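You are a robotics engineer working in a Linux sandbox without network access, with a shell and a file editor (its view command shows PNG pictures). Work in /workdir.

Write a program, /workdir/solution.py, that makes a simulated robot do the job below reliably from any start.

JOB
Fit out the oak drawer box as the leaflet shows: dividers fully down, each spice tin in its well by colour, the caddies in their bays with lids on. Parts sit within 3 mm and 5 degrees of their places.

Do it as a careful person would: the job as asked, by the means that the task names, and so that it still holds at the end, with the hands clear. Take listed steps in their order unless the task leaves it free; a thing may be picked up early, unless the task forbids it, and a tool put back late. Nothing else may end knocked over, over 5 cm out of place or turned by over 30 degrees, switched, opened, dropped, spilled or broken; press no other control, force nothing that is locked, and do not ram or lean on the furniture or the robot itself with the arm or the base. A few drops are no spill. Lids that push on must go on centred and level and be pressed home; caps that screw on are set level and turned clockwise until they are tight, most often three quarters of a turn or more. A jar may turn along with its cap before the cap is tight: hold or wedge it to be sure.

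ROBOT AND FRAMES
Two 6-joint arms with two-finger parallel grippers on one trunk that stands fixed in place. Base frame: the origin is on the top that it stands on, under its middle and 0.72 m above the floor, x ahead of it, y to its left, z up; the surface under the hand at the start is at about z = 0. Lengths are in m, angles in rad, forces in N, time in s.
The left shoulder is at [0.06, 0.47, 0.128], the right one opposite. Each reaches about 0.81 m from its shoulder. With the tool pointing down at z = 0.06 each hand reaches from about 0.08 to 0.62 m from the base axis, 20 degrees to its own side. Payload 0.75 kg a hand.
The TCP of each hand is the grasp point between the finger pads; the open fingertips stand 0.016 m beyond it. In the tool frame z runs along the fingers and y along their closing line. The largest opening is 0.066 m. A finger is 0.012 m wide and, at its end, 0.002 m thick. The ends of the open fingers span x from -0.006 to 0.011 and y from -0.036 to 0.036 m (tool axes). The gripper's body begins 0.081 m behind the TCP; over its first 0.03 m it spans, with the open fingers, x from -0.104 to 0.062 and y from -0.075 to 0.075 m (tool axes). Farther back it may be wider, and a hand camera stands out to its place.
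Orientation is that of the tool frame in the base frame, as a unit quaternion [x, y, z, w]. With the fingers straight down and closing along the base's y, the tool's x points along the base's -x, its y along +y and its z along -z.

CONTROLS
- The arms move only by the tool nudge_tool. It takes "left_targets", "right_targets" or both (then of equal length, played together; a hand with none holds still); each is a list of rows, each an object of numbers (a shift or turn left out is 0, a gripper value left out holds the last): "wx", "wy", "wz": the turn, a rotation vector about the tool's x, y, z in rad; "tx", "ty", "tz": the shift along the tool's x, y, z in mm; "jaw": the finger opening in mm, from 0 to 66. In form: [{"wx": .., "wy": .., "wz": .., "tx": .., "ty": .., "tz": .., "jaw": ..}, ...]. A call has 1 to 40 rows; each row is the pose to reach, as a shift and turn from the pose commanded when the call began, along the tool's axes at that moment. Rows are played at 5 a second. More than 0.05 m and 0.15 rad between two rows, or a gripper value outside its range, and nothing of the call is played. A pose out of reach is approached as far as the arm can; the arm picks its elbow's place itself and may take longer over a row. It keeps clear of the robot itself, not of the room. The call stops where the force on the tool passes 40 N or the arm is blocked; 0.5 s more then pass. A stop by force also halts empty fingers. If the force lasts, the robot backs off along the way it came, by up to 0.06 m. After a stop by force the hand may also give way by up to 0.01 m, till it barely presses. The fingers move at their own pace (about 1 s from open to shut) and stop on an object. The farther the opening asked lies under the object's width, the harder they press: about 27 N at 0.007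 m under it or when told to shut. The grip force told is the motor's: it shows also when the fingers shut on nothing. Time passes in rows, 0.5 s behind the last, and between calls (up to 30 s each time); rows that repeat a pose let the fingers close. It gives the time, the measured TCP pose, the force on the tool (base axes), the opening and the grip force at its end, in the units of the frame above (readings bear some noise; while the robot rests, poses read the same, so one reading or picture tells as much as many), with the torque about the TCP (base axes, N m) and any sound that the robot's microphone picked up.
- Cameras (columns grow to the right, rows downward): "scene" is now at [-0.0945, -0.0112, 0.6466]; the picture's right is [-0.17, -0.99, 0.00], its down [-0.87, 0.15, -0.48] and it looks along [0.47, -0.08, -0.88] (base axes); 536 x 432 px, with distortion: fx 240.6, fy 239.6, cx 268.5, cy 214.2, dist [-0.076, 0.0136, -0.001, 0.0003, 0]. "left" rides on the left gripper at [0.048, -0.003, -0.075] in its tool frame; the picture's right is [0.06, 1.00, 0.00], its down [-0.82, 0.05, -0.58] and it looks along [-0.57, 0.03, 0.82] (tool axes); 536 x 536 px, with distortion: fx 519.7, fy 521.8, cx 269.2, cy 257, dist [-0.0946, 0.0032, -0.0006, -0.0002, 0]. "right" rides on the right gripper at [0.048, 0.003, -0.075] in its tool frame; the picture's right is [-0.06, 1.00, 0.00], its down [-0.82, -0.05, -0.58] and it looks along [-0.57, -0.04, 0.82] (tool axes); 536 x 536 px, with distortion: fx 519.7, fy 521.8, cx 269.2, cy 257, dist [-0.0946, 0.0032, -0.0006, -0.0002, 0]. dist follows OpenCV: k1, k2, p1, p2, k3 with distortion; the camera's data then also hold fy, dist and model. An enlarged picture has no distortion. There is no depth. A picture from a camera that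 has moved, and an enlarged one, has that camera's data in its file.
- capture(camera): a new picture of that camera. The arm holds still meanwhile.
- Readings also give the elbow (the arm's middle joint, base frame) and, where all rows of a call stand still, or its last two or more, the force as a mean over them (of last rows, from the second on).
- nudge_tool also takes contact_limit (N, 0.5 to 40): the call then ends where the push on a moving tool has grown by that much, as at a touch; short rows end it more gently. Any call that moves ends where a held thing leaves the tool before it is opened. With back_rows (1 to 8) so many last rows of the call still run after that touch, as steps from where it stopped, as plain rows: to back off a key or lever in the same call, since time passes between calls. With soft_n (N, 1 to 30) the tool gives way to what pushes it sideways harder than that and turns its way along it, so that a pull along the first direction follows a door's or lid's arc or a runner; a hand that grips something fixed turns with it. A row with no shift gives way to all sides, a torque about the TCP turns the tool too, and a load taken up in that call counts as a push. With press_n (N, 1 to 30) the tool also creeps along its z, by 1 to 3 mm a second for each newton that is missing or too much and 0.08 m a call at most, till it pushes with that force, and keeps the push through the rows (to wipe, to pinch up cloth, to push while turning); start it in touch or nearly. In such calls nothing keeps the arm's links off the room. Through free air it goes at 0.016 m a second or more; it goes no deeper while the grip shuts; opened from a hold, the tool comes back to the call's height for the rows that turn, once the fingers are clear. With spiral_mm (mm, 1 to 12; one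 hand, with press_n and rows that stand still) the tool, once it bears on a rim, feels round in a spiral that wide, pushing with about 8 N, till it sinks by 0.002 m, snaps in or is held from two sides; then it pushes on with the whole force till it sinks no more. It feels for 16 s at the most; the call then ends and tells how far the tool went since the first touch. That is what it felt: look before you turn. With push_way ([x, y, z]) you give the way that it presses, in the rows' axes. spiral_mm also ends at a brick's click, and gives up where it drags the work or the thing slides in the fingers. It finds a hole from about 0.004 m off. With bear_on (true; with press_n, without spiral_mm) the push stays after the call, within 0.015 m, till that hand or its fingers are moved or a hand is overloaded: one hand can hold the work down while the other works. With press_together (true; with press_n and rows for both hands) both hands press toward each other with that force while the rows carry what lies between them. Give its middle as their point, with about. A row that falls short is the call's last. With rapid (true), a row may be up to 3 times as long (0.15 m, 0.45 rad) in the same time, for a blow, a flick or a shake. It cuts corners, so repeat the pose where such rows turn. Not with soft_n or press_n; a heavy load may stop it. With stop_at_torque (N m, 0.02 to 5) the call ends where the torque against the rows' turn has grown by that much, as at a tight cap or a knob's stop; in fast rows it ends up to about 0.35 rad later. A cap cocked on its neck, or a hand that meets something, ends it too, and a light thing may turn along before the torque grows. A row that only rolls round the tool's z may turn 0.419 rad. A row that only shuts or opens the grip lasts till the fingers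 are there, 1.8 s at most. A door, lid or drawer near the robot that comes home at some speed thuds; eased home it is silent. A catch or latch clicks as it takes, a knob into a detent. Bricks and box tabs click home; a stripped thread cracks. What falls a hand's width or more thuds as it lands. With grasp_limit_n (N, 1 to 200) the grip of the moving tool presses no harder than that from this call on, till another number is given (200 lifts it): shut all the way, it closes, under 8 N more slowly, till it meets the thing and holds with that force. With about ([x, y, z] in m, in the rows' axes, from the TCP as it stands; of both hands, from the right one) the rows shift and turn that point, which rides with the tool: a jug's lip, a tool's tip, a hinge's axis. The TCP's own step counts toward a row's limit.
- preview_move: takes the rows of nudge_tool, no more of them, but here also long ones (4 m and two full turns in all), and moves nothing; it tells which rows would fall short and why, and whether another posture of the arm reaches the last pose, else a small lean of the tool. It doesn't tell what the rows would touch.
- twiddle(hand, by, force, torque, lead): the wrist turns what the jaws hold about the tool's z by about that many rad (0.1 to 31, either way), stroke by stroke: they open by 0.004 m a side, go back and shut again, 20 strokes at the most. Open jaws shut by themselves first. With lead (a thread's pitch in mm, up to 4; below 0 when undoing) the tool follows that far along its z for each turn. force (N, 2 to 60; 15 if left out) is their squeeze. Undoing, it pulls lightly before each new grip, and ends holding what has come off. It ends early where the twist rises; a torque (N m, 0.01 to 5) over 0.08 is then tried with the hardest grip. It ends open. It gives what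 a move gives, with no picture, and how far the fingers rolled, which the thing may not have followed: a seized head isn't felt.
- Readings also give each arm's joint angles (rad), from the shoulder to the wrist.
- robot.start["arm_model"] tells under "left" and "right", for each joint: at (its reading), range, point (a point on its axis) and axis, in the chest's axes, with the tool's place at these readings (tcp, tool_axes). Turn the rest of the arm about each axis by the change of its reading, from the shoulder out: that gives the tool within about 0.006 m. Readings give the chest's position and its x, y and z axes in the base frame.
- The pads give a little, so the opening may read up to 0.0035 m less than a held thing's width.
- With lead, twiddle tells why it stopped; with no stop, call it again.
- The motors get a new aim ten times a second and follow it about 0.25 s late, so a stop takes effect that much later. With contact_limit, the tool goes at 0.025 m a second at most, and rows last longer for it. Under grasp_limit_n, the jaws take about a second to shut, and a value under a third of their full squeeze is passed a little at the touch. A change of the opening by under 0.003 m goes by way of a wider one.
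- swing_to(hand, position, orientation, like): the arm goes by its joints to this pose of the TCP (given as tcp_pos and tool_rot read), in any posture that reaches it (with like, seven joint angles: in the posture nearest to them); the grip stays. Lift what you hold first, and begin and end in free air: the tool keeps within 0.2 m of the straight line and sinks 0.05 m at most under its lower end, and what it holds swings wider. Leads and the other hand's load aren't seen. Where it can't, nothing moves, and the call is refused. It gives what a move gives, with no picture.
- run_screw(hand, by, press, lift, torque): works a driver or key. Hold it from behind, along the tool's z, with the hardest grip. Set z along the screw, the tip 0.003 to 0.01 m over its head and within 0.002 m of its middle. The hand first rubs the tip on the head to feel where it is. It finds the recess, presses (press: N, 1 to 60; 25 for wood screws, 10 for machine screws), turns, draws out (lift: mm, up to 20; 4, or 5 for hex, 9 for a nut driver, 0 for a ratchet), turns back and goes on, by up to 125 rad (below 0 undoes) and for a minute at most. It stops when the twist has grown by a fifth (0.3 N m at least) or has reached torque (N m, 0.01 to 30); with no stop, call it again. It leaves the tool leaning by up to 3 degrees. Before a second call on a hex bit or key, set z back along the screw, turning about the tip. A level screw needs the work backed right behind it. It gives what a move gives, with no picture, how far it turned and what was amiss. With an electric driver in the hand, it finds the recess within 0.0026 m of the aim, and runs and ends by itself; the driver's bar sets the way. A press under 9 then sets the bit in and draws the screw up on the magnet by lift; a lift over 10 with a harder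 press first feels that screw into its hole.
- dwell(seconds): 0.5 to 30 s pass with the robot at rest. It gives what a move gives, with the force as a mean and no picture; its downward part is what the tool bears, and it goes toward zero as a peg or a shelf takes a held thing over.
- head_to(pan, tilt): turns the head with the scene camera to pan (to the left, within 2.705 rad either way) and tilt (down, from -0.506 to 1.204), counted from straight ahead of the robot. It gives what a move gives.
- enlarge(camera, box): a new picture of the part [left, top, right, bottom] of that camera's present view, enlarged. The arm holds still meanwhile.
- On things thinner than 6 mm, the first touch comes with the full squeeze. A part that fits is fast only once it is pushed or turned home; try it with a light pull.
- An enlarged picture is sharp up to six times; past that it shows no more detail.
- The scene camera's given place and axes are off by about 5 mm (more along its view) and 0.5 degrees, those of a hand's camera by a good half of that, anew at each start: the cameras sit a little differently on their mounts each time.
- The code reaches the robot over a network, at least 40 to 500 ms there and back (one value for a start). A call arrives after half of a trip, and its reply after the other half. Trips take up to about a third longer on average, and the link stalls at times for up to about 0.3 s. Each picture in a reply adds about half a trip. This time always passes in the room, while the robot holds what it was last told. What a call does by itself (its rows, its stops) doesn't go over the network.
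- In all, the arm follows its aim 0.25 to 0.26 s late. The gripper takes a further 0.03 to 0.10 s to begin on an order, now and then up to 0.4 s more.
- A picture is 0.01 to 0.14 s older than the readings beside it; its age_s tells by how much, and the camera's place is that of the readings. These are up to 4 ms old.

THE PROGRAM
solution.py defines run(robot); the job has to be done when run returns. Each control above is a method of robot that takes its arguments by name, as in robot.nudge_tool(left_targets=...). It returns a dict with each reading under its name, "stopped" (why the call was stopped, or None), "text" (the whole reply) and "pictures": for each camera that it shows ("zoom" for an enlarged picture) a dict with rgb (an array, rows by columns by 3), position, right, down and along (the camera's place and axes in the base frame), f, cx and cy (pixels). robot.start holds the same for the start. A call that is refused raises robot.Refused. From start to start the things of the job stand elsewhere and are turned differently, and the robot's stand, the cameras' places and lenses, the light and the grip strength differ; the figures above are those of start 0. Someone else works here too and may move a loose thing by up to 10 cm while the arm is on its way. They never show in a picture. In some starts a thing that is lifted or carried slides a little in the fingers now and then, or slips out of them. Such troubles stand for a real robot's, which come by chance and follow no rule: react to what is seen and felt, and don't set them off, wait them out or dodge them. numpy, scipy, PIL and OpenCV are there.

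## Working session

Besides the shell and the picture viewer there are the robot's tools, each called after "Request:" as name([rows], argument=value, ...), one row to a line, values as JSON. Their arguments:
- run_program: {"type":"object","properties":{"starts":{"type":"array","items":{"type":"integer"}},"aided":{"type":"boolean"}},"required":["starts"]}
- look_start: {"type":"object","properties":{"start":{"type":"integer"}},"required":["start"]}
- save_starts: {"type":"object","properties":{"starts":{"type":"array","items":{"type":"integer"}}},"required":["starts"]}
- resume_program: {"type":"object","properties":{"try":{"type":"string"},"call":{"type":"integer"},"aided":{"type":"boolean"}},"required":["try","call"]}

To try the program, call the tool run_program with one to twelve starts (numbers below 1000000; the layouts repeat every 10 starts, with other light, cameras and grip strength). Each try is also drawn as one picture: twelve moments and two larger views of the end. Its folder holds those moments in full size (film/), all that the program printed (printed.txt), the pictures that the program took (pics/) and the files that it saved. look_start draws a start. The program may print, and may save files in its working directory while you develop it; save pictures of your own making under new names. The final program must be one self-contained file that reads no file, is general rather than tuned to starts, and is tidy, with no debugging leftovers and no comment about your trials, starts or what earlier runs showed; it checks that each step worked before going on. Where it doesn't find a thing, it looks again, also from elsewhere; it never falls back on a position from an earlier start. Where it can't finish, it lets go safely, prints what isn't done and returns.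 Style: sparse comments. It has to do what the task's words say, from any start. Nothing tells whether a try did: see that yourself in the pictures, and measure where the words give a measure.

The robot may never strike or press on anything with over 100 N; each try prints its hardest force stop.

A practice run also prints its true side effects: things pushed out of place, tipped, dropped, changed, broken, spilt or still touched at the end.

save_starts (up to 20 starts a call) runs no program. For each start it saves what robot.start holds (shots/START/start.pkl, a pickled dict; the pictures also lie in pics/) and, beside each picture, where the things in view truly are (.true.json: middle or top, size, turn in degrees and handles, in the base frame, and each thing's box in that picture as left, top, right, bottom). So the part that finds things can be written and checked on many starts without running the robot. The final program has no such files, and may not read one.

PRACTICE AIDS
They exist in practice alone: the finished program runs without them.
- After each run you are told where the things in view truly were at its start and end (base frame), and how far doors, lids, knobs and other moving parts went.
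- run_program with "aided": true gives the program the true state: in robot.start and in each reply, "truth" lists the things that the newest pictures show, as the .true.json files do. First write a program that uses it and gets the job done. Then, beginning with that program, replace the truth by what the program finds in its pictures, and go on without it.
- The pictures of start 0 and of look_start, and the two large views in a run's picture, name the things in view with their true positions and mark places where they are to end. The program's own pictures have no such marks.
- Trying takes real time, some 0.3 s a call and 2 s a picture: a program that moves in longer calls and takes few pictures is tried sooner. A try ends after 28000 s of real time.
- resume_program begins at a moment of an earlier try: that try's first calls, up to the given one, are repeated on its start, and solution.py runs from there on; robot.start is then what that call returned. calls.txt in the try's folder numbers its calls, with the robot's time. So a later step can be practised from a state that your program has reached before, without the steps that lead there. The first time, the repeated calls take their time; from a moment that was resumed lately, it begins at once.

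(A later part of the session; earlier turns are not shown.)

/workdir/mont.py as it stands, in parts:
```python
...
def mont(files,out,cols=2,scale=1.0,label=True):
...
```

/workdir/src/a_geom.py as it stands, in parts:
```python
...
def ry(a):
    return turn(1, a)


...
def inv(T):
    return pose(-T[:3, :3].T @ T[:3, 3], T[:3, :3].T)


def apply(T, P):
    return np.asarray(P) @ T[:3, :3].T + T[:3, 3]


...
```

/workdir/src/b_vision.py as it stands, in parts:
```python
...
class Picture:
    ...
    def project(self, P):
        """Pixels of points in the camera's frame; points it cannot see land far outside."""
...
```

View /workdir/tmp/a.png

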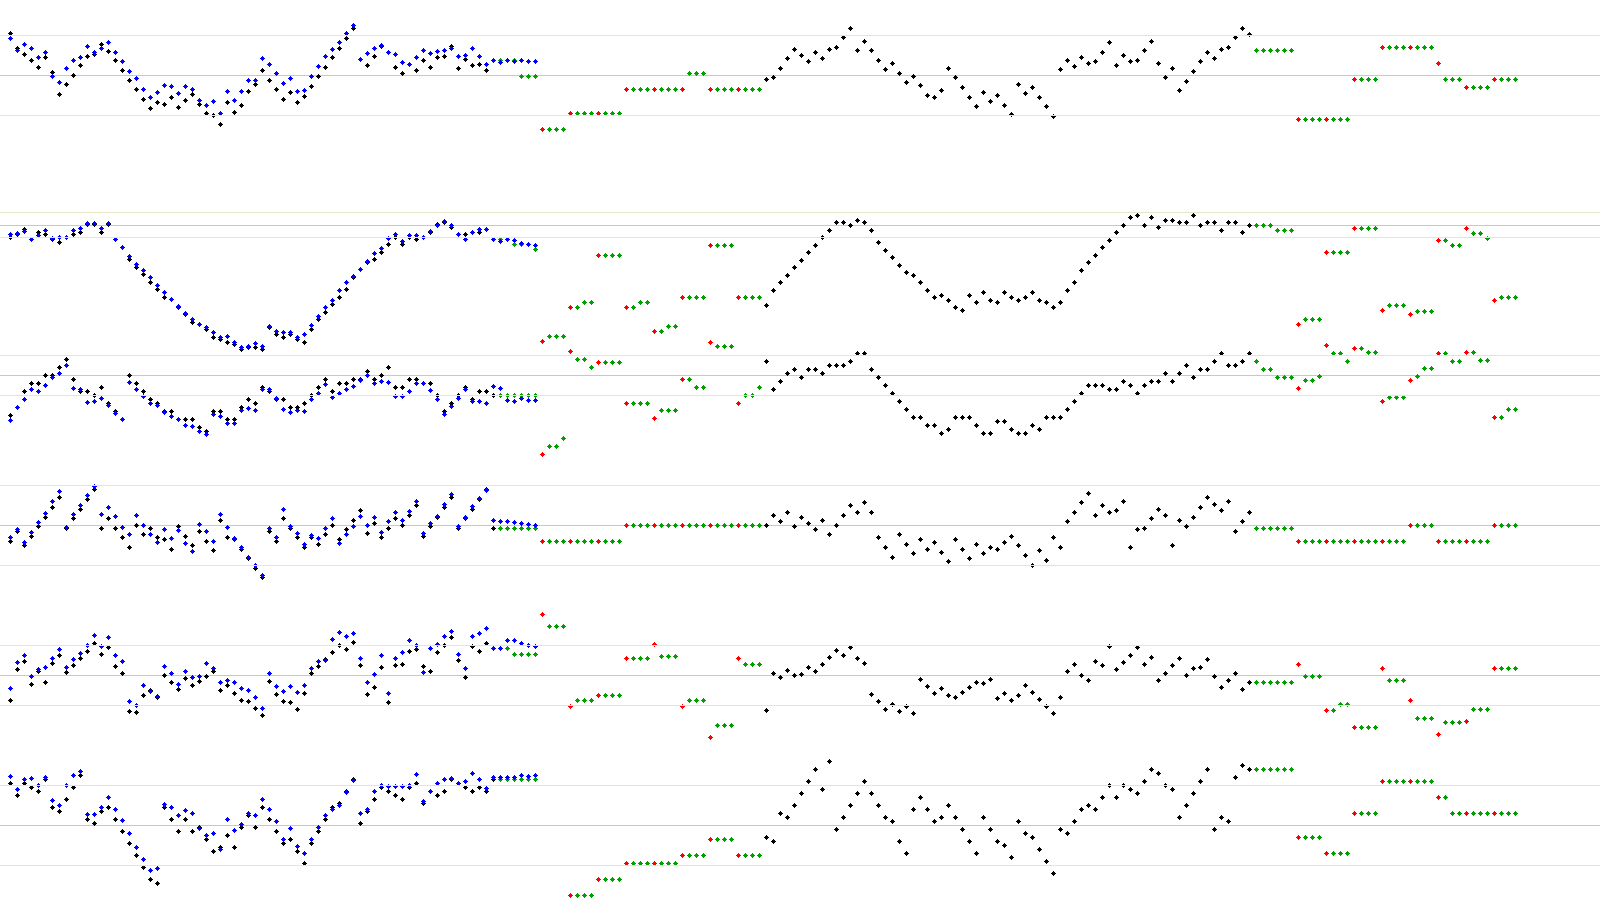

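```bash
cd /workdir && cat > tmp/surv.py <<'EOF'
import pickle
DOWN=ry(math.pi)
def run(robot):
    out={}
    for h,y in (('left',.52),('right',-.52)):
        robot.swing_to(hand=h,position=[.2,y,.28],orientation=[0,1,0,0])
    robot.head_to(pan=-0.08,tilt=1.02)
    r=robot.capture(camera='scene'); out['scene']=r['pictures']['scene']; p=Picture(out['scene']); tr=list(r['truth'])
    def enl(name,xs,ys,zs):
        uv=p.project(apply(inv(p.cam),[(x,y,z) for x in xs for y in ys for z in zs]))
        lo=np.maximum(uv.min(0),0); hi=np.minimum(uv.max(0),[p.width,p.height])
        r=robot.enlarge(camera='scene',box=[float(x) for x in np.r_[lo,hi]]); out[name]=r['pictures']['zoom']; tr.extend(r['truth'])
    enl('l',(-.03,.66),(.14,.68),(0,.07)); enl('m',(0.03,.66),(-.33,.36),(0,.07)); enl('r',(-.03,.62),(-.78,-.18),(0,.07))
    y=[t for t in tr if t['name']=='twin slot divider'][0]['centre']
    enl('leaf',(y[0]+.15,y[0]+.35),(y[1]-.8,y[1]-.38),(0,.2))
    out['truth']=list({(t['name'],tuple(t['centre'])):t for t in tr}.values())
    pickle.dump(out,open('log.pkl','wb'))
EOF
cat src/a_geom.py src/b_vision.py tmp/surv.py > solution.py
```

```text
(no output)
```

Request:
run_program(starts=[20,21,22,23,24,25,26,27,28,29], aided=true)

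```text
start 20: the program ran to its end; ended at 5 s after 8 calls; force stops 0; side effects: none; picture: runs/007_start20/film.png
truly, at the start (base frame, m): oak drawer box middle [0.354, -0.122, 0.039], turned -89.0 degrees; dark grooved divider middle [0.355, 0.095, 0.026], turned -90.0 degrees; twin slot divider middle [0.355, 0.135, 0.026], turned 0.0 degrees; cross divider middle [0.355, 0.215, 0.026], turned -90.0 degrees; cross divider middle [0.355, 0.175, 0.026], turned -90.0 degrees; dark spice rack middle [0.357, -0.325, 0.011], turned -93.0 degrees; red paprika tin middle [0.45, -0.404, 0.03], turned 2.0 degrees; yellow turmeric tin middle [0.333, -0.599, 0.03], turned -66.0 degrees; green oregano tin middle [0.297, -0.406, 0.03], turned -74.0 degrees; white salt tin middle [0.342, -0.494, 0.03], turned -102.0 degrees; black pepper tin middle [0.17, -0.37, 0.03], turned 48.0 degrees; oak caddy middle [0.242, 0.369, 0.027], turned -13.0 degrees; caddy lid middle [0.444, -0.494, 0.013], turned -30.0 degrees; oak caddy middle [0.565, 0.235, 0.027], turned 29.0 degrees; caddy lid middle [0.464, -0.672, 0.013], turned -179.0 degrees; oak caddy middle [0.537, 0.418, 0.027], turned 115.0 degrees
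truly, at the end (base frame, m): oak drawer box middle [0.354, -0.122, 0.039], turned -89.0 degrees; dark grooved divider middle [0.355, 0.095, 0.026], turned -90.0 degrees; twin slot divider middle [0.355, 0.135, 0.026], turned 0.0 degrees; cross divider middle [0.355, 0.215, 0.026], turned -90.0 degrees; cross divider middle [0.355, 0.175, 0.026], turned -90.0 degrees; dark spice rack middle [0.357, -0.325, 0.011], turned -93.0 degrees; red paprika tin middle [0.45, -0.404, 0.03], turned 2.0 degrees; yellow turmeric tin middle [0.333, -0.599, 0.03], turned -66.0 degrees; green oregano tin middle [0.297, -0.406, 0.03], turned -74.0 degrees; white salt tin middle [0.342, -0.494, 0.03], turned -102.0 degrees; black pepper tin middle [0.17, -0.37, 0.03], turned 48.0 degrees; oak caddy middle [0.242, 0.369, 0.027], turned -13.0 degrees; caddy lid middle [0.444, -0.494, 0.013], turned -30.0 degrees; oak caddy middle [0.565, 0.235, 0.027], turned 29.0 degrees; caddy lid middle [0.464, -0.672, 0.013], turned -179.0 degrees; oak caddy middle [0.537, 0.418, 0.027], turned 115.0 degrees

start 21: the program ran to its end; ended at 6 s after 8 calls; force stops 0; side effects: none; picture: runs/007_start21/film.png
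truly, at the start (base frame, m): oak drawer box middle [0.271, -0.12, 0.039], turned -96.0 degrees; dark grooved divider middle [0.355, 0.095, 0.026], turned -90.0 degrees; twin slot divider middle [0.355, 0.135, 0.026], turned 0.0 degrees; cross divider middle [0.355, 0.215, 0.026], turned -90.0 degrees; cross divider middle [0.355, 0.175, 0.026], turned -90.0 degrees; dark spice rack middle [0.306, -0.348, 0.011], turned -89.0 degrees; red paprika tin middle [0.486, -0.405, 0.03], turned -108.0 degrees; yellow turmeric tin middle [0.238, -0.501, 0.03], turned 2.0 degrees; green oregano tin middle [0.412, -0.439, 0.03], turned -97.0 degrees; white salt tin middle [0.334, -0.496, 0.03], turned -2.0 degrees; black pepper tin middle [0.273, -0.439, 0.03], turned -89.0 degrees; oak caddy middle [0.375, 0.451, 0.027], turned -74.0 degrees; caddy lid middle [0.441, -0.511, 0.013], turned -92.0 degrees; oak caddy middle [0.445, 0.344, 0.027], turned 125.0 degrees; caddy lid middle [0.381, -0.613, 0.013], turned -108.0 degrees; oak caddy middle [0.258, 0.414, 0.027], turned 14.0 degrees
truly, at the end (base frame, m): oak drawer box middle [0.271, -0.12, 0.039], turned -96.0 degrees; dark grooved divider middle [0.355, 0.095, 0.026], turned -90.0 degrees; twin slot divider middle [0.355, 0.135, 0.026], turned 0.0 degrees; cross divider middle [0.355, 0.215, 0.026], turned -90.0 degrees; cross divider middle [0.355, 0.175, 0.026], turned -90.0 degrees; dark spice rack middle [0.306, -0.348, 0.011], turned -89.0 degrees; red paprika tin middle [0.486, -0.405, 0.03], turned -108.0 degrees; yellow turmeric tin middle [0.238, -0.501, 0.03], turned 2.0 degrees; green oregano tin middle [0.412, -0.439, 0.03], turned -97.0 degrees; white salt tin middle [0.334, -0.496, 0.03], turned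 -2.0 degrees; black pepper tin middle [0.273, -0.439, 0.03], turned -89.0 degrees; oak caddy middle [0.375, 0.451, 0.027], turned -74.0 degrees; caddy lid middle [0.441, -0.511, 0.013], turned -92.0 degrees; oak caddy middle [0.445, 0.344, 0.027], turned 125.0 degrees; caddy lid middle [0.381, -0.613, 0.013], turned -108.0 degrees; oak caddy middle [0.258, 0.414, 0.027], turned 14.0 degrees

start 22: the program ran to its end; ended at 6 s after 8 calls; force stops 0; side effects: none; picture: runs/007_start22/film.png
truly, at the start (base frame, m): oak drawer box middle [0.306, -0.014, 0.039], turned -87.0 degrees; dark grooved divider middle [0.355, 0.195, 0.026], turned -90.0 degrees; twin slot divider middle [0.355, 0.235, 0.026], turned 0.0 degrees; cross divider middle [0.355, 0.315, 0.026], turned -90.0 degrees; cross divider middle [0.355, 0.275, 0.026], turned -90.0 degrees; dark spice rack middle [0.323, -0.23, 0.011], turned -86.0 degrees; red paprika tin middle [0.457, -0.334, 0.03], turned -89.0 degrees; yellow turmeric tin middle [0.201, -0.401, 0.03], turned -61.0 degrees; green oregano tin middle [0.323, -0.32, 0.03], turned 0.0 degrees; white salt tin middle [0.313, -0.425, 0.03], turned -40.0 degrees; black pepper tin middle [0.141, -0.246, 0.03], turned 84.0 degrees; oak caddy middle [0.361, 0.409, 0.027], turned -59.0 degrees; caddy lid middle [0.424, -0.44, 0.013], turned -94.0 degrees; oak caddy middle [0.573, 0.257, 0.027], turned 166.0 degrees; caddy lid middle [0.35, -0.563, 0.013], turned -54.0 degrees; oak caddy middle [0.467, 0.434, 0.027], turned -167.0 degrees
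truly, at the end (base frame, m): oak drawer box middle [0.306, -0.014, 0.039], turned -87.0 degrees; dark grooved divider middle [0.355, 0.195, 0.026], turned -90.0 degrees; twin slot divider middle [0.355, 0.235, 0.026], turned 0.0 degrees; cross divider middle [0.355, 0.315, 0.026], turned -90.0 degrees; cross divider middle [0.355, 0.275, 0.026], turned -90.0 degrees; dark spice rack middle [0.323, -0.23, 0.011], turned -86.0 degrees; red paprika tin middle [0.457, -0.334, 0.03], turned -89.0 degrees; yellow turmeric tin middle [0.201, -0.401, 0.03], turned -61.0 degrees; green oregano tin middle [0.323, -0.32, 0.03], turned 0.0 degrees; white salt tin middle [0.313, -0.425, 0.03], turned -40.0 degrees; black pepper tin middle [0.141, -0.246, 0.03], turned 84.0 degrees; oak caddy middle [0.361, 0.409, 0.027], turned -59.0 degrees; caddy lid middle [0.424, -0.44, 0.013], turned -94.0 degrees; oak caddy middle [0.573, 0.257, 0.027], turned 166.0 degrees; caddy lid middle [0.35, -0.563, 0.013], turned -54.0 degrees; oak caddy middle [0.467, 0.434, 0.027], turned -167.0 degrees

start 23: the program ran to its end; ended at 10 s after 8 calls; force stops 0; side effects: none; picture: runs/007_start23/film.png
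truly, at the start (base frame, m): oak drawer box middle [0.342, -0.032, 0.039], turned -92.0 degrees; dark grooved divider middle [0.355, 0.195, 0.026], turned -90.0 degrees; twin slot divider middle [0.355, 0.235, 0.026], turned 0.0 degrees; cross divider middle [0.355, 0.315, 0.026], turned -90.0 degrees; cross divider middle [0.355, 0.275, 0.026], turned -90.0 degrees; dark spice rack middle [0.342, -0.234, 0.011], turned -90.0 degrees; red paprika tin middle [0.477, -0.386, 0.03], turned -110.0 degrees; yellow turmeric tin middle [0.228, -0.407, 0.03], turned 118.0 degrees; green oregano tin middle [0.407, -0.343, 0.03], turned 69.0 degrees; white salt tin middle [0.385, -0.441, 0.03], turned 127.0 degrees; black pepper tin middle [0.309, -0.345, 0.03], turned -121.0 degrees; oak caddy middle [0.349, 0.391, 0.027], turned 137.0 degrees; caddy lid middle [0.466, -0.478, 0.013], turned 168.0 degrees; oak caddy middle [0.235, 0.513, 0.027], turned 178.0 degrees; caddy lid middle [0.484, -0.584, 0.013], turned 87.0 degrees; oak caddy middle [0.393, 0.53, 0.027], turned -166.0 degrees
truly, at the end (base frame, m): oak drawer box middle [0.342, -0.032, 0.039], turned -92.0 degrees; dark grooved divider middle [0.355, 0.195, 0.026], turned -90.0 degrees; twin slot divider middle [0.355, 0.235, 0.026], turned 0.0 degrees; cross divider middle [0.355, 0.315, 0.026], turned -90.0 degrees; cross divider middle [0.355, 0.275, 0.026], turned -90.0 degrees; dark spice rack middle [0.342, -0.234, 0.011], turned -90.0 degrees; red paprika tin middle [0.477, -0.386, 0.03], turned -110.0 degrees; yellow turmeric tin middle [0.228, -0.407, 0.03], turned 118.0 degrees; green oregano tin middle [0.407, -0.343, 0.03], turned 69.0 degrees; white salt tin middle [0.385, -0.441, 0.03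], turned 127.0 degrees; black pepper tin middle [0.309, -0.345, 0.03], turned -121.0 degrees; oak caddy middle [0.349, 0.391, 0.027], turned 137.0 degrees; caddy lid middle [0.466, -0.478, 0.013], turned 168.0 degrees; oak caddy middle [0.235, 0.513, 0.027], turned 178.0 degrees; caddy lid middle [0.484, -0.584, 0.013], turned 87.0 degrees; oak caddy middle [0.393, 0.53, 0.027], turned -166.0 degrees

start 24: the program ran to its end; ended at 7 s after 8 calls; force stops 0; side effects: none; picture: runs/007_start24/film.png
truly, at the start (base frame, m): oak drawer box middle [0.314, -0.133, 0.039], turned -1.0 degrees; dark grooved divider middle [0.355, 0.095, 0.026], turned -90.0 degrees; twin slot divider middle [0.355, 0.135, 0.026], turned 0.0 degrees; cross divider middle [0.355, 0.215, 0.026], turned -90.0 degrees; cross divider middle [0.355, 0.175, 0.026], turned -90.0 degrees; dark spice rack middle [0.355, -0.335, 0.011], turned -90.0 degrees; red paprika tin middle [0.394, -0.416, 0.03], turned -173.0 degrees; yellow turmeric tin middle [0.117, -0.355, 0.03], turned -90.0 degrees; green oregano tin middle [0.228, -0.444, 0.03], turned 81.0 degrees; white salt tin middle [0.302, -0.556, 0.03], turned 68.0 degrees; black pepper tin middle [0.187, -0.376, 0.03], turned -43.0 degrees; oak caddy middle [0.56, 0.291, 0.027], turned -136.0 degrees; caddy lid middle [0.448, -0.486, 0.013], turned -86.0 degrees; oak caddy middle [0.406, 0.321, 0.027], turned 55.0 degrees; caddy lid middle [0.438, -0.621, 0.013], turned -91.0 degrees; oak caddy middle [0.203, 0.381, 0.027], turned 146.0 degrees
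truly, at the end (base frame, m): oak drawer box middle [0.314, -0.133, 0.039], turned -1.0 degrees; dark grooved divider middle [0.355, 0.095, 0.026], turned -90.0 degrees; twin slot divider middle [0.355, 0.135, 0.026], turned 0.0 degrees; cross divider middle [0.355, 0.215, 0.026], turned -90.0 degrees; cross divider middle [0.355, 0.175, 0.026], turned -90.0 degrees; dark spice rack middle [0.355, -0.335, 0.011], turned -90.0 degrees; red paprika tin middle [0.394, -0.416, 0.03], turned -173.0 degrees; yellow turmeric tin middle [0.117, -0.355, 0.03], turned -90.0 degrees; green oregano tin middle [0.228, -0.444, 0.03], turned 81.0 degrees; white salt tin middle [0.302, -0.556, 0.03], turned 68.0 degrees; black pepper tin middle [0.187, -0.376, 0.03], turned -43.0 degrees; oak caddy middle [0.56, 0.291, 0.027], turned -136.0 degrees; caddy lid middle [0.448, -0.486, 0.013], turned -86.0 degrees; oak caddy middle [0.406, 0.321, 0.027], turned 55.0 degrees; caddy lid middle [0.438, -0.621, 0.013], turned -91.0 degrees; oak caddy middle [0.203, 0.381, 0.027], turned 146.0 degrees

start 25: the program ran to its end; ended at 7 s after 8 calls; force stops 0; side effects: none; picture: runs/007_start25/film.png
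truly, at the start (base frame, m): oak drawer box middle [0.302, -0.105, 0.039], turned -170.0 degrees; dark grooved divider middle [0.355, 0.095, 0.026], turned -90.0 degrees; twin slot divider middle [0.355, 0.135, 0.026], turned 0.0 degrees; cross divider middle [0.355, 0.215, 0.026], turned -90.0 degrees; cross divider middle [0.355, 0.175, 0.026], turned -90.0 degrees; dark spice rack middle [0.35, -0.344, 0.011], turned -93.0 degrees; red paprika tin middle [0.468, -0.417, 0.03], turned -93.0 degrees; yellow turmeric tin middle [0.266, -0.548, 0.03], turned 158.0 degrees; green oregano tin middle [0.374, -0.424, 0.03], turned -86.0 degrees; white salt tin middle [0.301, -0.459, 0.03], turned 88.0 degrees; black pepper tin middle [0.102, -0.349, 0.03], turned 144.0 degrees; oak caddy middle [0.53, 0.43, 0.027], turned 40.0 degrees; caddy lid middle [0.424, -0.513, 0.013], turned -82.0 degrees; oak caddy middle [0.491, 0.308, 0.027], turned -68.0 degrees; caddy lid middle [0.458, -0.629, 0.013], turned 165.0 degrees; oak caddy middle [0.219, 0.342, 0.027], turned 70.0 degrees
truly, at the end (base frame, m): oak drawer box middle [0.302, -0.105, 0.039], turned -170.0 degrees; dark grooved divider middle [0.355, 0.095, 0.026], turned -90.0 degrees; twin slot divider middle [0.355, 0.135, 0.026], turned 0.0 degrees; cross divider middle [0.355, 0.215, 0.026], turned -90.0 degrees; cross divider middle [0.355, 0.175, 0.026], turned -90.0 degrees; dark spice rack middle [0.35, -0.344, 0.011], turned -93.0 degrees; red paprika tin middle [0.468, -0.417, 0.03], turned -93.0 degrees; yellow turmeric tin middle [0.266, -0.548, 0.03], turned 158.0 degrees; green oregano tin middle [0.374, -0.424, 0.03], turned -86.0 degrees; white salt tin middle [0.301, -0.459, 0.03], turned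 88.0 degrees; black pepper tin middle [0.102, -0.349, 0.03], turned 144.0 degrees; oak caddy middle [0.53, 0.43, 0.027], turned 40.0 degrees; caddy lid middle [0.424, -0.513, 0.013], turned -82.0 degrees; oak caddy middle [0.491, 0.308, 0.027], turned -68.0 degrees; caddy lid middle [0.458, -0.629, 0.013], turned 165.0 degrees; oak caddy middle [0.219, 0.342, 0.027], turned 70.0 degrees

start 26: the program ran to its end; ended at 8 s after 8 calls; force stops 0; side effects: none; picture: runs/007_start26/film.png
truly, at the start (base frame, m): oak drawer box middle [0.265, -0.12, 0.039], turned -90.0 degrees; dark grooved divider middle [0.255, 0.095, 0.026], turned -90.0 degrees; twin slot divider middle [0.255, 0.135, 0.026], turned 0.0 degrees; cross divider middle [0.255, 0.215, 0.026], turned -90.0 degrees; cross divider middle [0.255, 0.175, 0.026], turned -90.0 degrees; dark spice rack middle [0.18, -0.324, 0.011], turned -94.0 degrees; red paprika tin middle [0.368, -0.344, 0.03], turned -88.0 degrees; yellow turmeric tin middle [0.191, -0.516, 0.03], turned 123.0 degrees; green oregano tin middle [0.21, -0.42, 0.03], turned 9.0 degrees; white salt tin middle [0.273, -0.557, 0.03], turned 149.0 degrees; black pepper tin middle [0.018, -0.315, 0.03], turned 109.0 degrees; oak caddy middle [0.059, 0.246, 0.027], turned -118.0 degrees; caddy lid middle [0.305, -0.436, 0.013], turned -59.0 degrees; oak caddy middle [0.44, 0.315, 0.027], turned -66.0 degrees; caddy lid middle [0.37, -0.608, 0.013], turned -158.0 degrees; oak caddy middle [0.27, 0.29, 0.027], turned 119.0 degrees
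truly, at the end (base frame, m): oak drawer box middle [0.265, -0.12, 0.039], turned -90.0 degrees; dark grooved divider middle [0.255, 0.095, 0.026], turned -90.0 degrees; twin slot divider middle [0.255, 0.135, 0.026], turned 0.0 degrees; cross divider middle [0.255, 0.215, 0.026], turned -90.0 degrees; cross divider middle [0.255, 0.175, 0.026], turned -90.0 degrees; dark spice rack middle [0.18, -0.324, 0.011], turned -94.0 degrees; red paprika tin middle [0.368, -0.344, 0.03], turned -88.0 degrees; yellow turmeric tin middle [0.191, -0.516, 0.03], turned 123.0 degrees; green oregano tin middle [0.21, -0.42, 0.03], turned 9.0 degrees; white salt tin middle [0.273, -0.557, 0.03], turned 149.0 degrees; black pepper tin middle [0.018, -0.315, 0.03], turned 109.0 degrees; oak caddy middle [0.059, 0.246, 0.027], turned -118.0 degrees; caddy lid middle [0.305, -0.436, 0.013], turned -59.0 degrees; oak caddy middle [0.44, 0.315, 0.027], turned -66.0 degrees; caddy lid middle [0.37, -0.608, 0.013], turned -158.0 degrees; oak caddy middle [0.27, 0.29, 0.027], turned 119.0 degrees

start 27: the program ran to its end; ended at 7 s after 8 calls; force stops 0; side effects: none; picture: runs/007_start27/film.png
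truly, at the start (base frame, m): oak drawer box middle [0.337, -0.098, 0.039], turned -92.0 degrees; dark grooved divider middle [0.355, 0.095, 0.026], turned -90.0 degrees; twin slot divider middle [0.355, 0.135, 0.026], turned 0.0 degrees; cross divider middle [0.355, 0.215, 0.026], turned -90.0 degrees; cross divider middle [0.355, 0.175, 0.026], turned -90.0 degrees; dark spice rack middle [0.299, -0.311, 0.012], turned -88.0 degrees; red paprika tin middle [0.46, -0.352, 0.03], turned -119.0 degrees; yellow turmeric tin middle [0.217, -0.517, 0.03], turned -23.0 degrees; green oregano tin middle [0.386, -0.387, 0.03], turned -72.0 degrees; white salt tin middle [0.358, -0.478, 0.03], turned -145.0 degrees; black pepper tin middle [0.289, -0.492, 0.03], turned 109.0 degrees; oak caddy middle [0.288, 0.284, 0.027], turned -103.0 degrees; caddy lid middle [0.467, -0.48, 0.013], turned -74.0 degrees; oak caddy middle [0.541, 0.353, 0.027], turned 19.0 degrees; caddy lid middle [0.316, -0.63, 0.013], turned -168.0 degrees; oak caddy middle [0.309, 0.445, 0.027], turned 31.0 degrees
truly, at the end (base frame, m): oak drawer box middle [0.337, -0.098, 0.039], turned -92.0 degrees; dark grooved divider middle [0.355, 0.095, 0.026], turned -90.0 degrees; twin slot divider middle [0.355, 0.135, 0.026], turned 0.0 degrees; cross divider middle [0.355, 0.215, 0.026], turned -90.0 degrees; cross divider middle [0.355, 0.175, 0.026], turned -90.0 degrees; dark spice rack middle [0.299, -0.311, 0.012], turned -88.0 degrees; red paprika tin middle [0.46, -0.352, 0.03], turned -119.0 degrees; yellow turmeric tin middle [0.217, -0.517, 0.03], turned -23.0 degrees; green oregano tin middle [0.386, -0.387, 0.03], turned -72.0 degrees; white salt tin middle [0.358, -0.478, 0.03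], turned -145.0 degrees; black pepper tin middle [0.289, -0.492, 0.03], turned 109.0 degrees; oak caddy middle [0.288, 0.284, 0.027], turned -103.0 degrees; caddy lid middle [0.467, -0.48, 0.013], turned -74.0 degrees; oak caddy middle [0.541, 0.353, 0.027], turned 19.0 degrees; caddy lid middle [0.316, -0.63, 0.013], turned -168.0 degrees; oak caddy middle [0.309, 0.445, 0.027], turned 31.0 degrees

start 28: the program ran to its end; ended at 5 s after 8 calls; force stops 0; side effects: none; picture: runs/007_start28/film.png
truly, at the start (base frame, m): oak drawer box middle [0.35, -0.123, 0.039], turned 174.0 degrees; dark grooved divider middle [0.355, 0.095, 0.026], turned -90.0 degrees; twin slot divider middle [0.355, 0.135, 0.026], turned 0.0 degrees; cross divider middle [0.355, 0.215, 0.026], turned -90.0 degrees; cross divider middle [0.355, 0.175, 0.026], turned -90.0 degrees; dark spice rack middle [0.347, -0.35, 0.011], turned -88.0 degrees; red paprika tin middle [0.443, -0.422, 0.03], turned -104.0 degrees; yellow turmeric tin middle [0.162, -0.36, 0.03], turned -43.0 degrees; green oregano tin middle [0.368, -0.456, 0.03], turned -85.0 degrees; white salt tin middle [0.327, -0.565, 0.03], turned 139.0 degrees; black pepper tin middle [0.249, -0.481, 0.03], turned 9.0 degrees; oak caddy middle [0.085, 0.297, 0.027], turned 6.0 degrees; caddy lid middle [0.424, -0.549, 0.013], turned 158.0 degrees; oak caddy middle [0.597, 0.25, 0.027], turned 44.0 degrees; caddy lid middle [0.452, -0.672, 0.013], turned 155.0 degrees; oak caddy middle [0.455, 0.315, 0.027], turned 5.0 degrees
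truly, at the end (base frame, m): oak drawer box middle [0.35, -0.123, 0.039], turned 174.0 degrees; dark grooved divider middle [0.355, 0.095, 0.026], turned -90.0 degrees; twin slot divider middle [0.355, 0.135, 0.026], turned 0.0 degrees; cross divider middle [0.355, 0.215, 0.026], turned -90.0 degrees; cross divider middle [0.355, 0.175, 0.026], turned -90.0 degrees; dark spice rack middle [0.347, -0.35, 0.011], turned -88.0 degrees; red paprika tin middle [0.443, -0.422, 0.03], turned -104.0 degrees; yellow turmeric tin middle [0.162, -0.36, 0.03], turned -43.0 degrees; green oregano tin middle [0.368, -0.456, 0.03], turned -85.0 degrees; white salt tin middle [0.327, -0.565, 0.03], turned 139.0 degrees; black pepper tin middle [0.249, -0.481, 0.03], turned 9.0 degrees; oak caddy middle [0.085, 0.297, 0.027], turned 6.0 degrees; caddy lid middle [0.424, -0.549, 0.013], turned 158.0 degrees; oak caddy middle [0.597, 0.25, 0.027], turned 44.0 degrees; caddy lid middle [0.452, -0.672, 0.013], turned 155.0 degrees; oak caddy middle [0.455, 0.315, 0.027], turned 5.0 degrees

start 29: the program ran to its end; ended at 7 s after 8 calls; force stops 0; side effects: none; picture: runs/007_start29/film.png
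truly, at the start (base frame, m): oak drawer box middle [0.282, -0.008, 0.039], turned -77.0 degrees; dark grooved divider middle [0.355, 0.195, 0.026], turned -90.0 degrees; twin slot divider middle [0.355, 0.235, 0.026], turned 0.0 degrees; cross divider middle [0.355, 0.315, 0.026], turned -90.0 degrees; cross divider middle [0.355, 0.275, 0.026], turned -90.0 degrees; dark spice rack middle [0.231, -0.243, 0.011], turned -87.0 degrees; red paprika tin middle [0.427, -0.317, 0.03], turned 14.0 degrees; yellow turmeric tin middle [0.221, -0.328, 0.03], turned 180.0 degrees; green oregano tin middle [0.359, -0.364, 0.03], turned -95.0 degrees; white salt tin middle [0.259, -0.402, 0.03], turned -87.0 degrees; black pepper tin middle [0.281, -0.329, 0.03], turned -92.0 degrees; oak caddy middle [0.479, 0.551, 0.027], turned 1.0 degrees; caddy lid middle [0.466, -0.419, 0.013], turned -89.0 degrees; oak caddy middle [0.559, -0.024, 0.027], turned -46.0 degrees; caddy lid middle [0.343, -0.547, 0.013], turned -137.0 degrees; oak caddy middle [0.251, 0.524, 0.027], turned 177.0 degrees
truly, at the end (base frame, m): oak drawer box middle [0.282, -0.008, 0.039], turned -77.0 degrees; dark grooved divider middle [0.355, 0.195, 0.026], turned -90.0 degrees; twin slot divider middle [0.355, 0.235, 0.026], turned 0.0 degrees; cross divider middle [0.355, 0.315, 0.026], turned -90.0 degrees; cross divider middle [0.355, 0.275, 0.026], turned -90.0 degrees; dark spice rack middle [0.231, -0.243, 0.011], turned -87.0 degrees; red paprika tin middle [0.427, -0.317, 0.03], turned 14.0 degrees; yellow turmeric tin middle [0.221, -0.328, 0.03], turned 180.0 degrees; green oregano tin middle [0.359, -0.364, 0.03], turned -95.0 degrees; white salt tin middle [0.259, -0.402, 0.03],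 turned -87.0 degrees; black pepper tin middle [0.281, -0.329, 0.03], turned -92.0 degrees; oak caddy middle [0.479, 0.551, 0.027], turned 1.0 degrees; caddy lid middle [0.466, -0.419, 0.013], turned -89.0 degrees; oak caddy middle [0.559, -0.024, 0.027], turned -46.0 degrees; caddy lid middle [0.343, -0.547, 0.013], turned -137.0 degrees; oak caddy middle [0.251, 0.524, 0.027], turned 177.0 degrees
```

```bash
cd /workdir && cat > tmp/t10.py <<'EOF'
for f in ('src/a_geom.py','src/b_vision.py','dev.py'): exec(open('/workdir/'+f).read())
L=[pickle.load(open(f'runs/007_start{s}/log.pkl','rb')) for s in range(20,30)]
print([len(l['truth']) for l in L],[round(l['r']['f']) for l in L])
mont([l['leaf']['rgb'] for l in L]+[L[7]['r']['rgb'],L[6]['r']['rgb']],'tmp/a.png',3)
EOF
python3 tmp/t10.py
```

```text
[16, 16, 16, 16, 16, 16, 16, 16, 16, 16] [483, 485, 479, 488, 475, 481, 475, 456, 486, 479]
```

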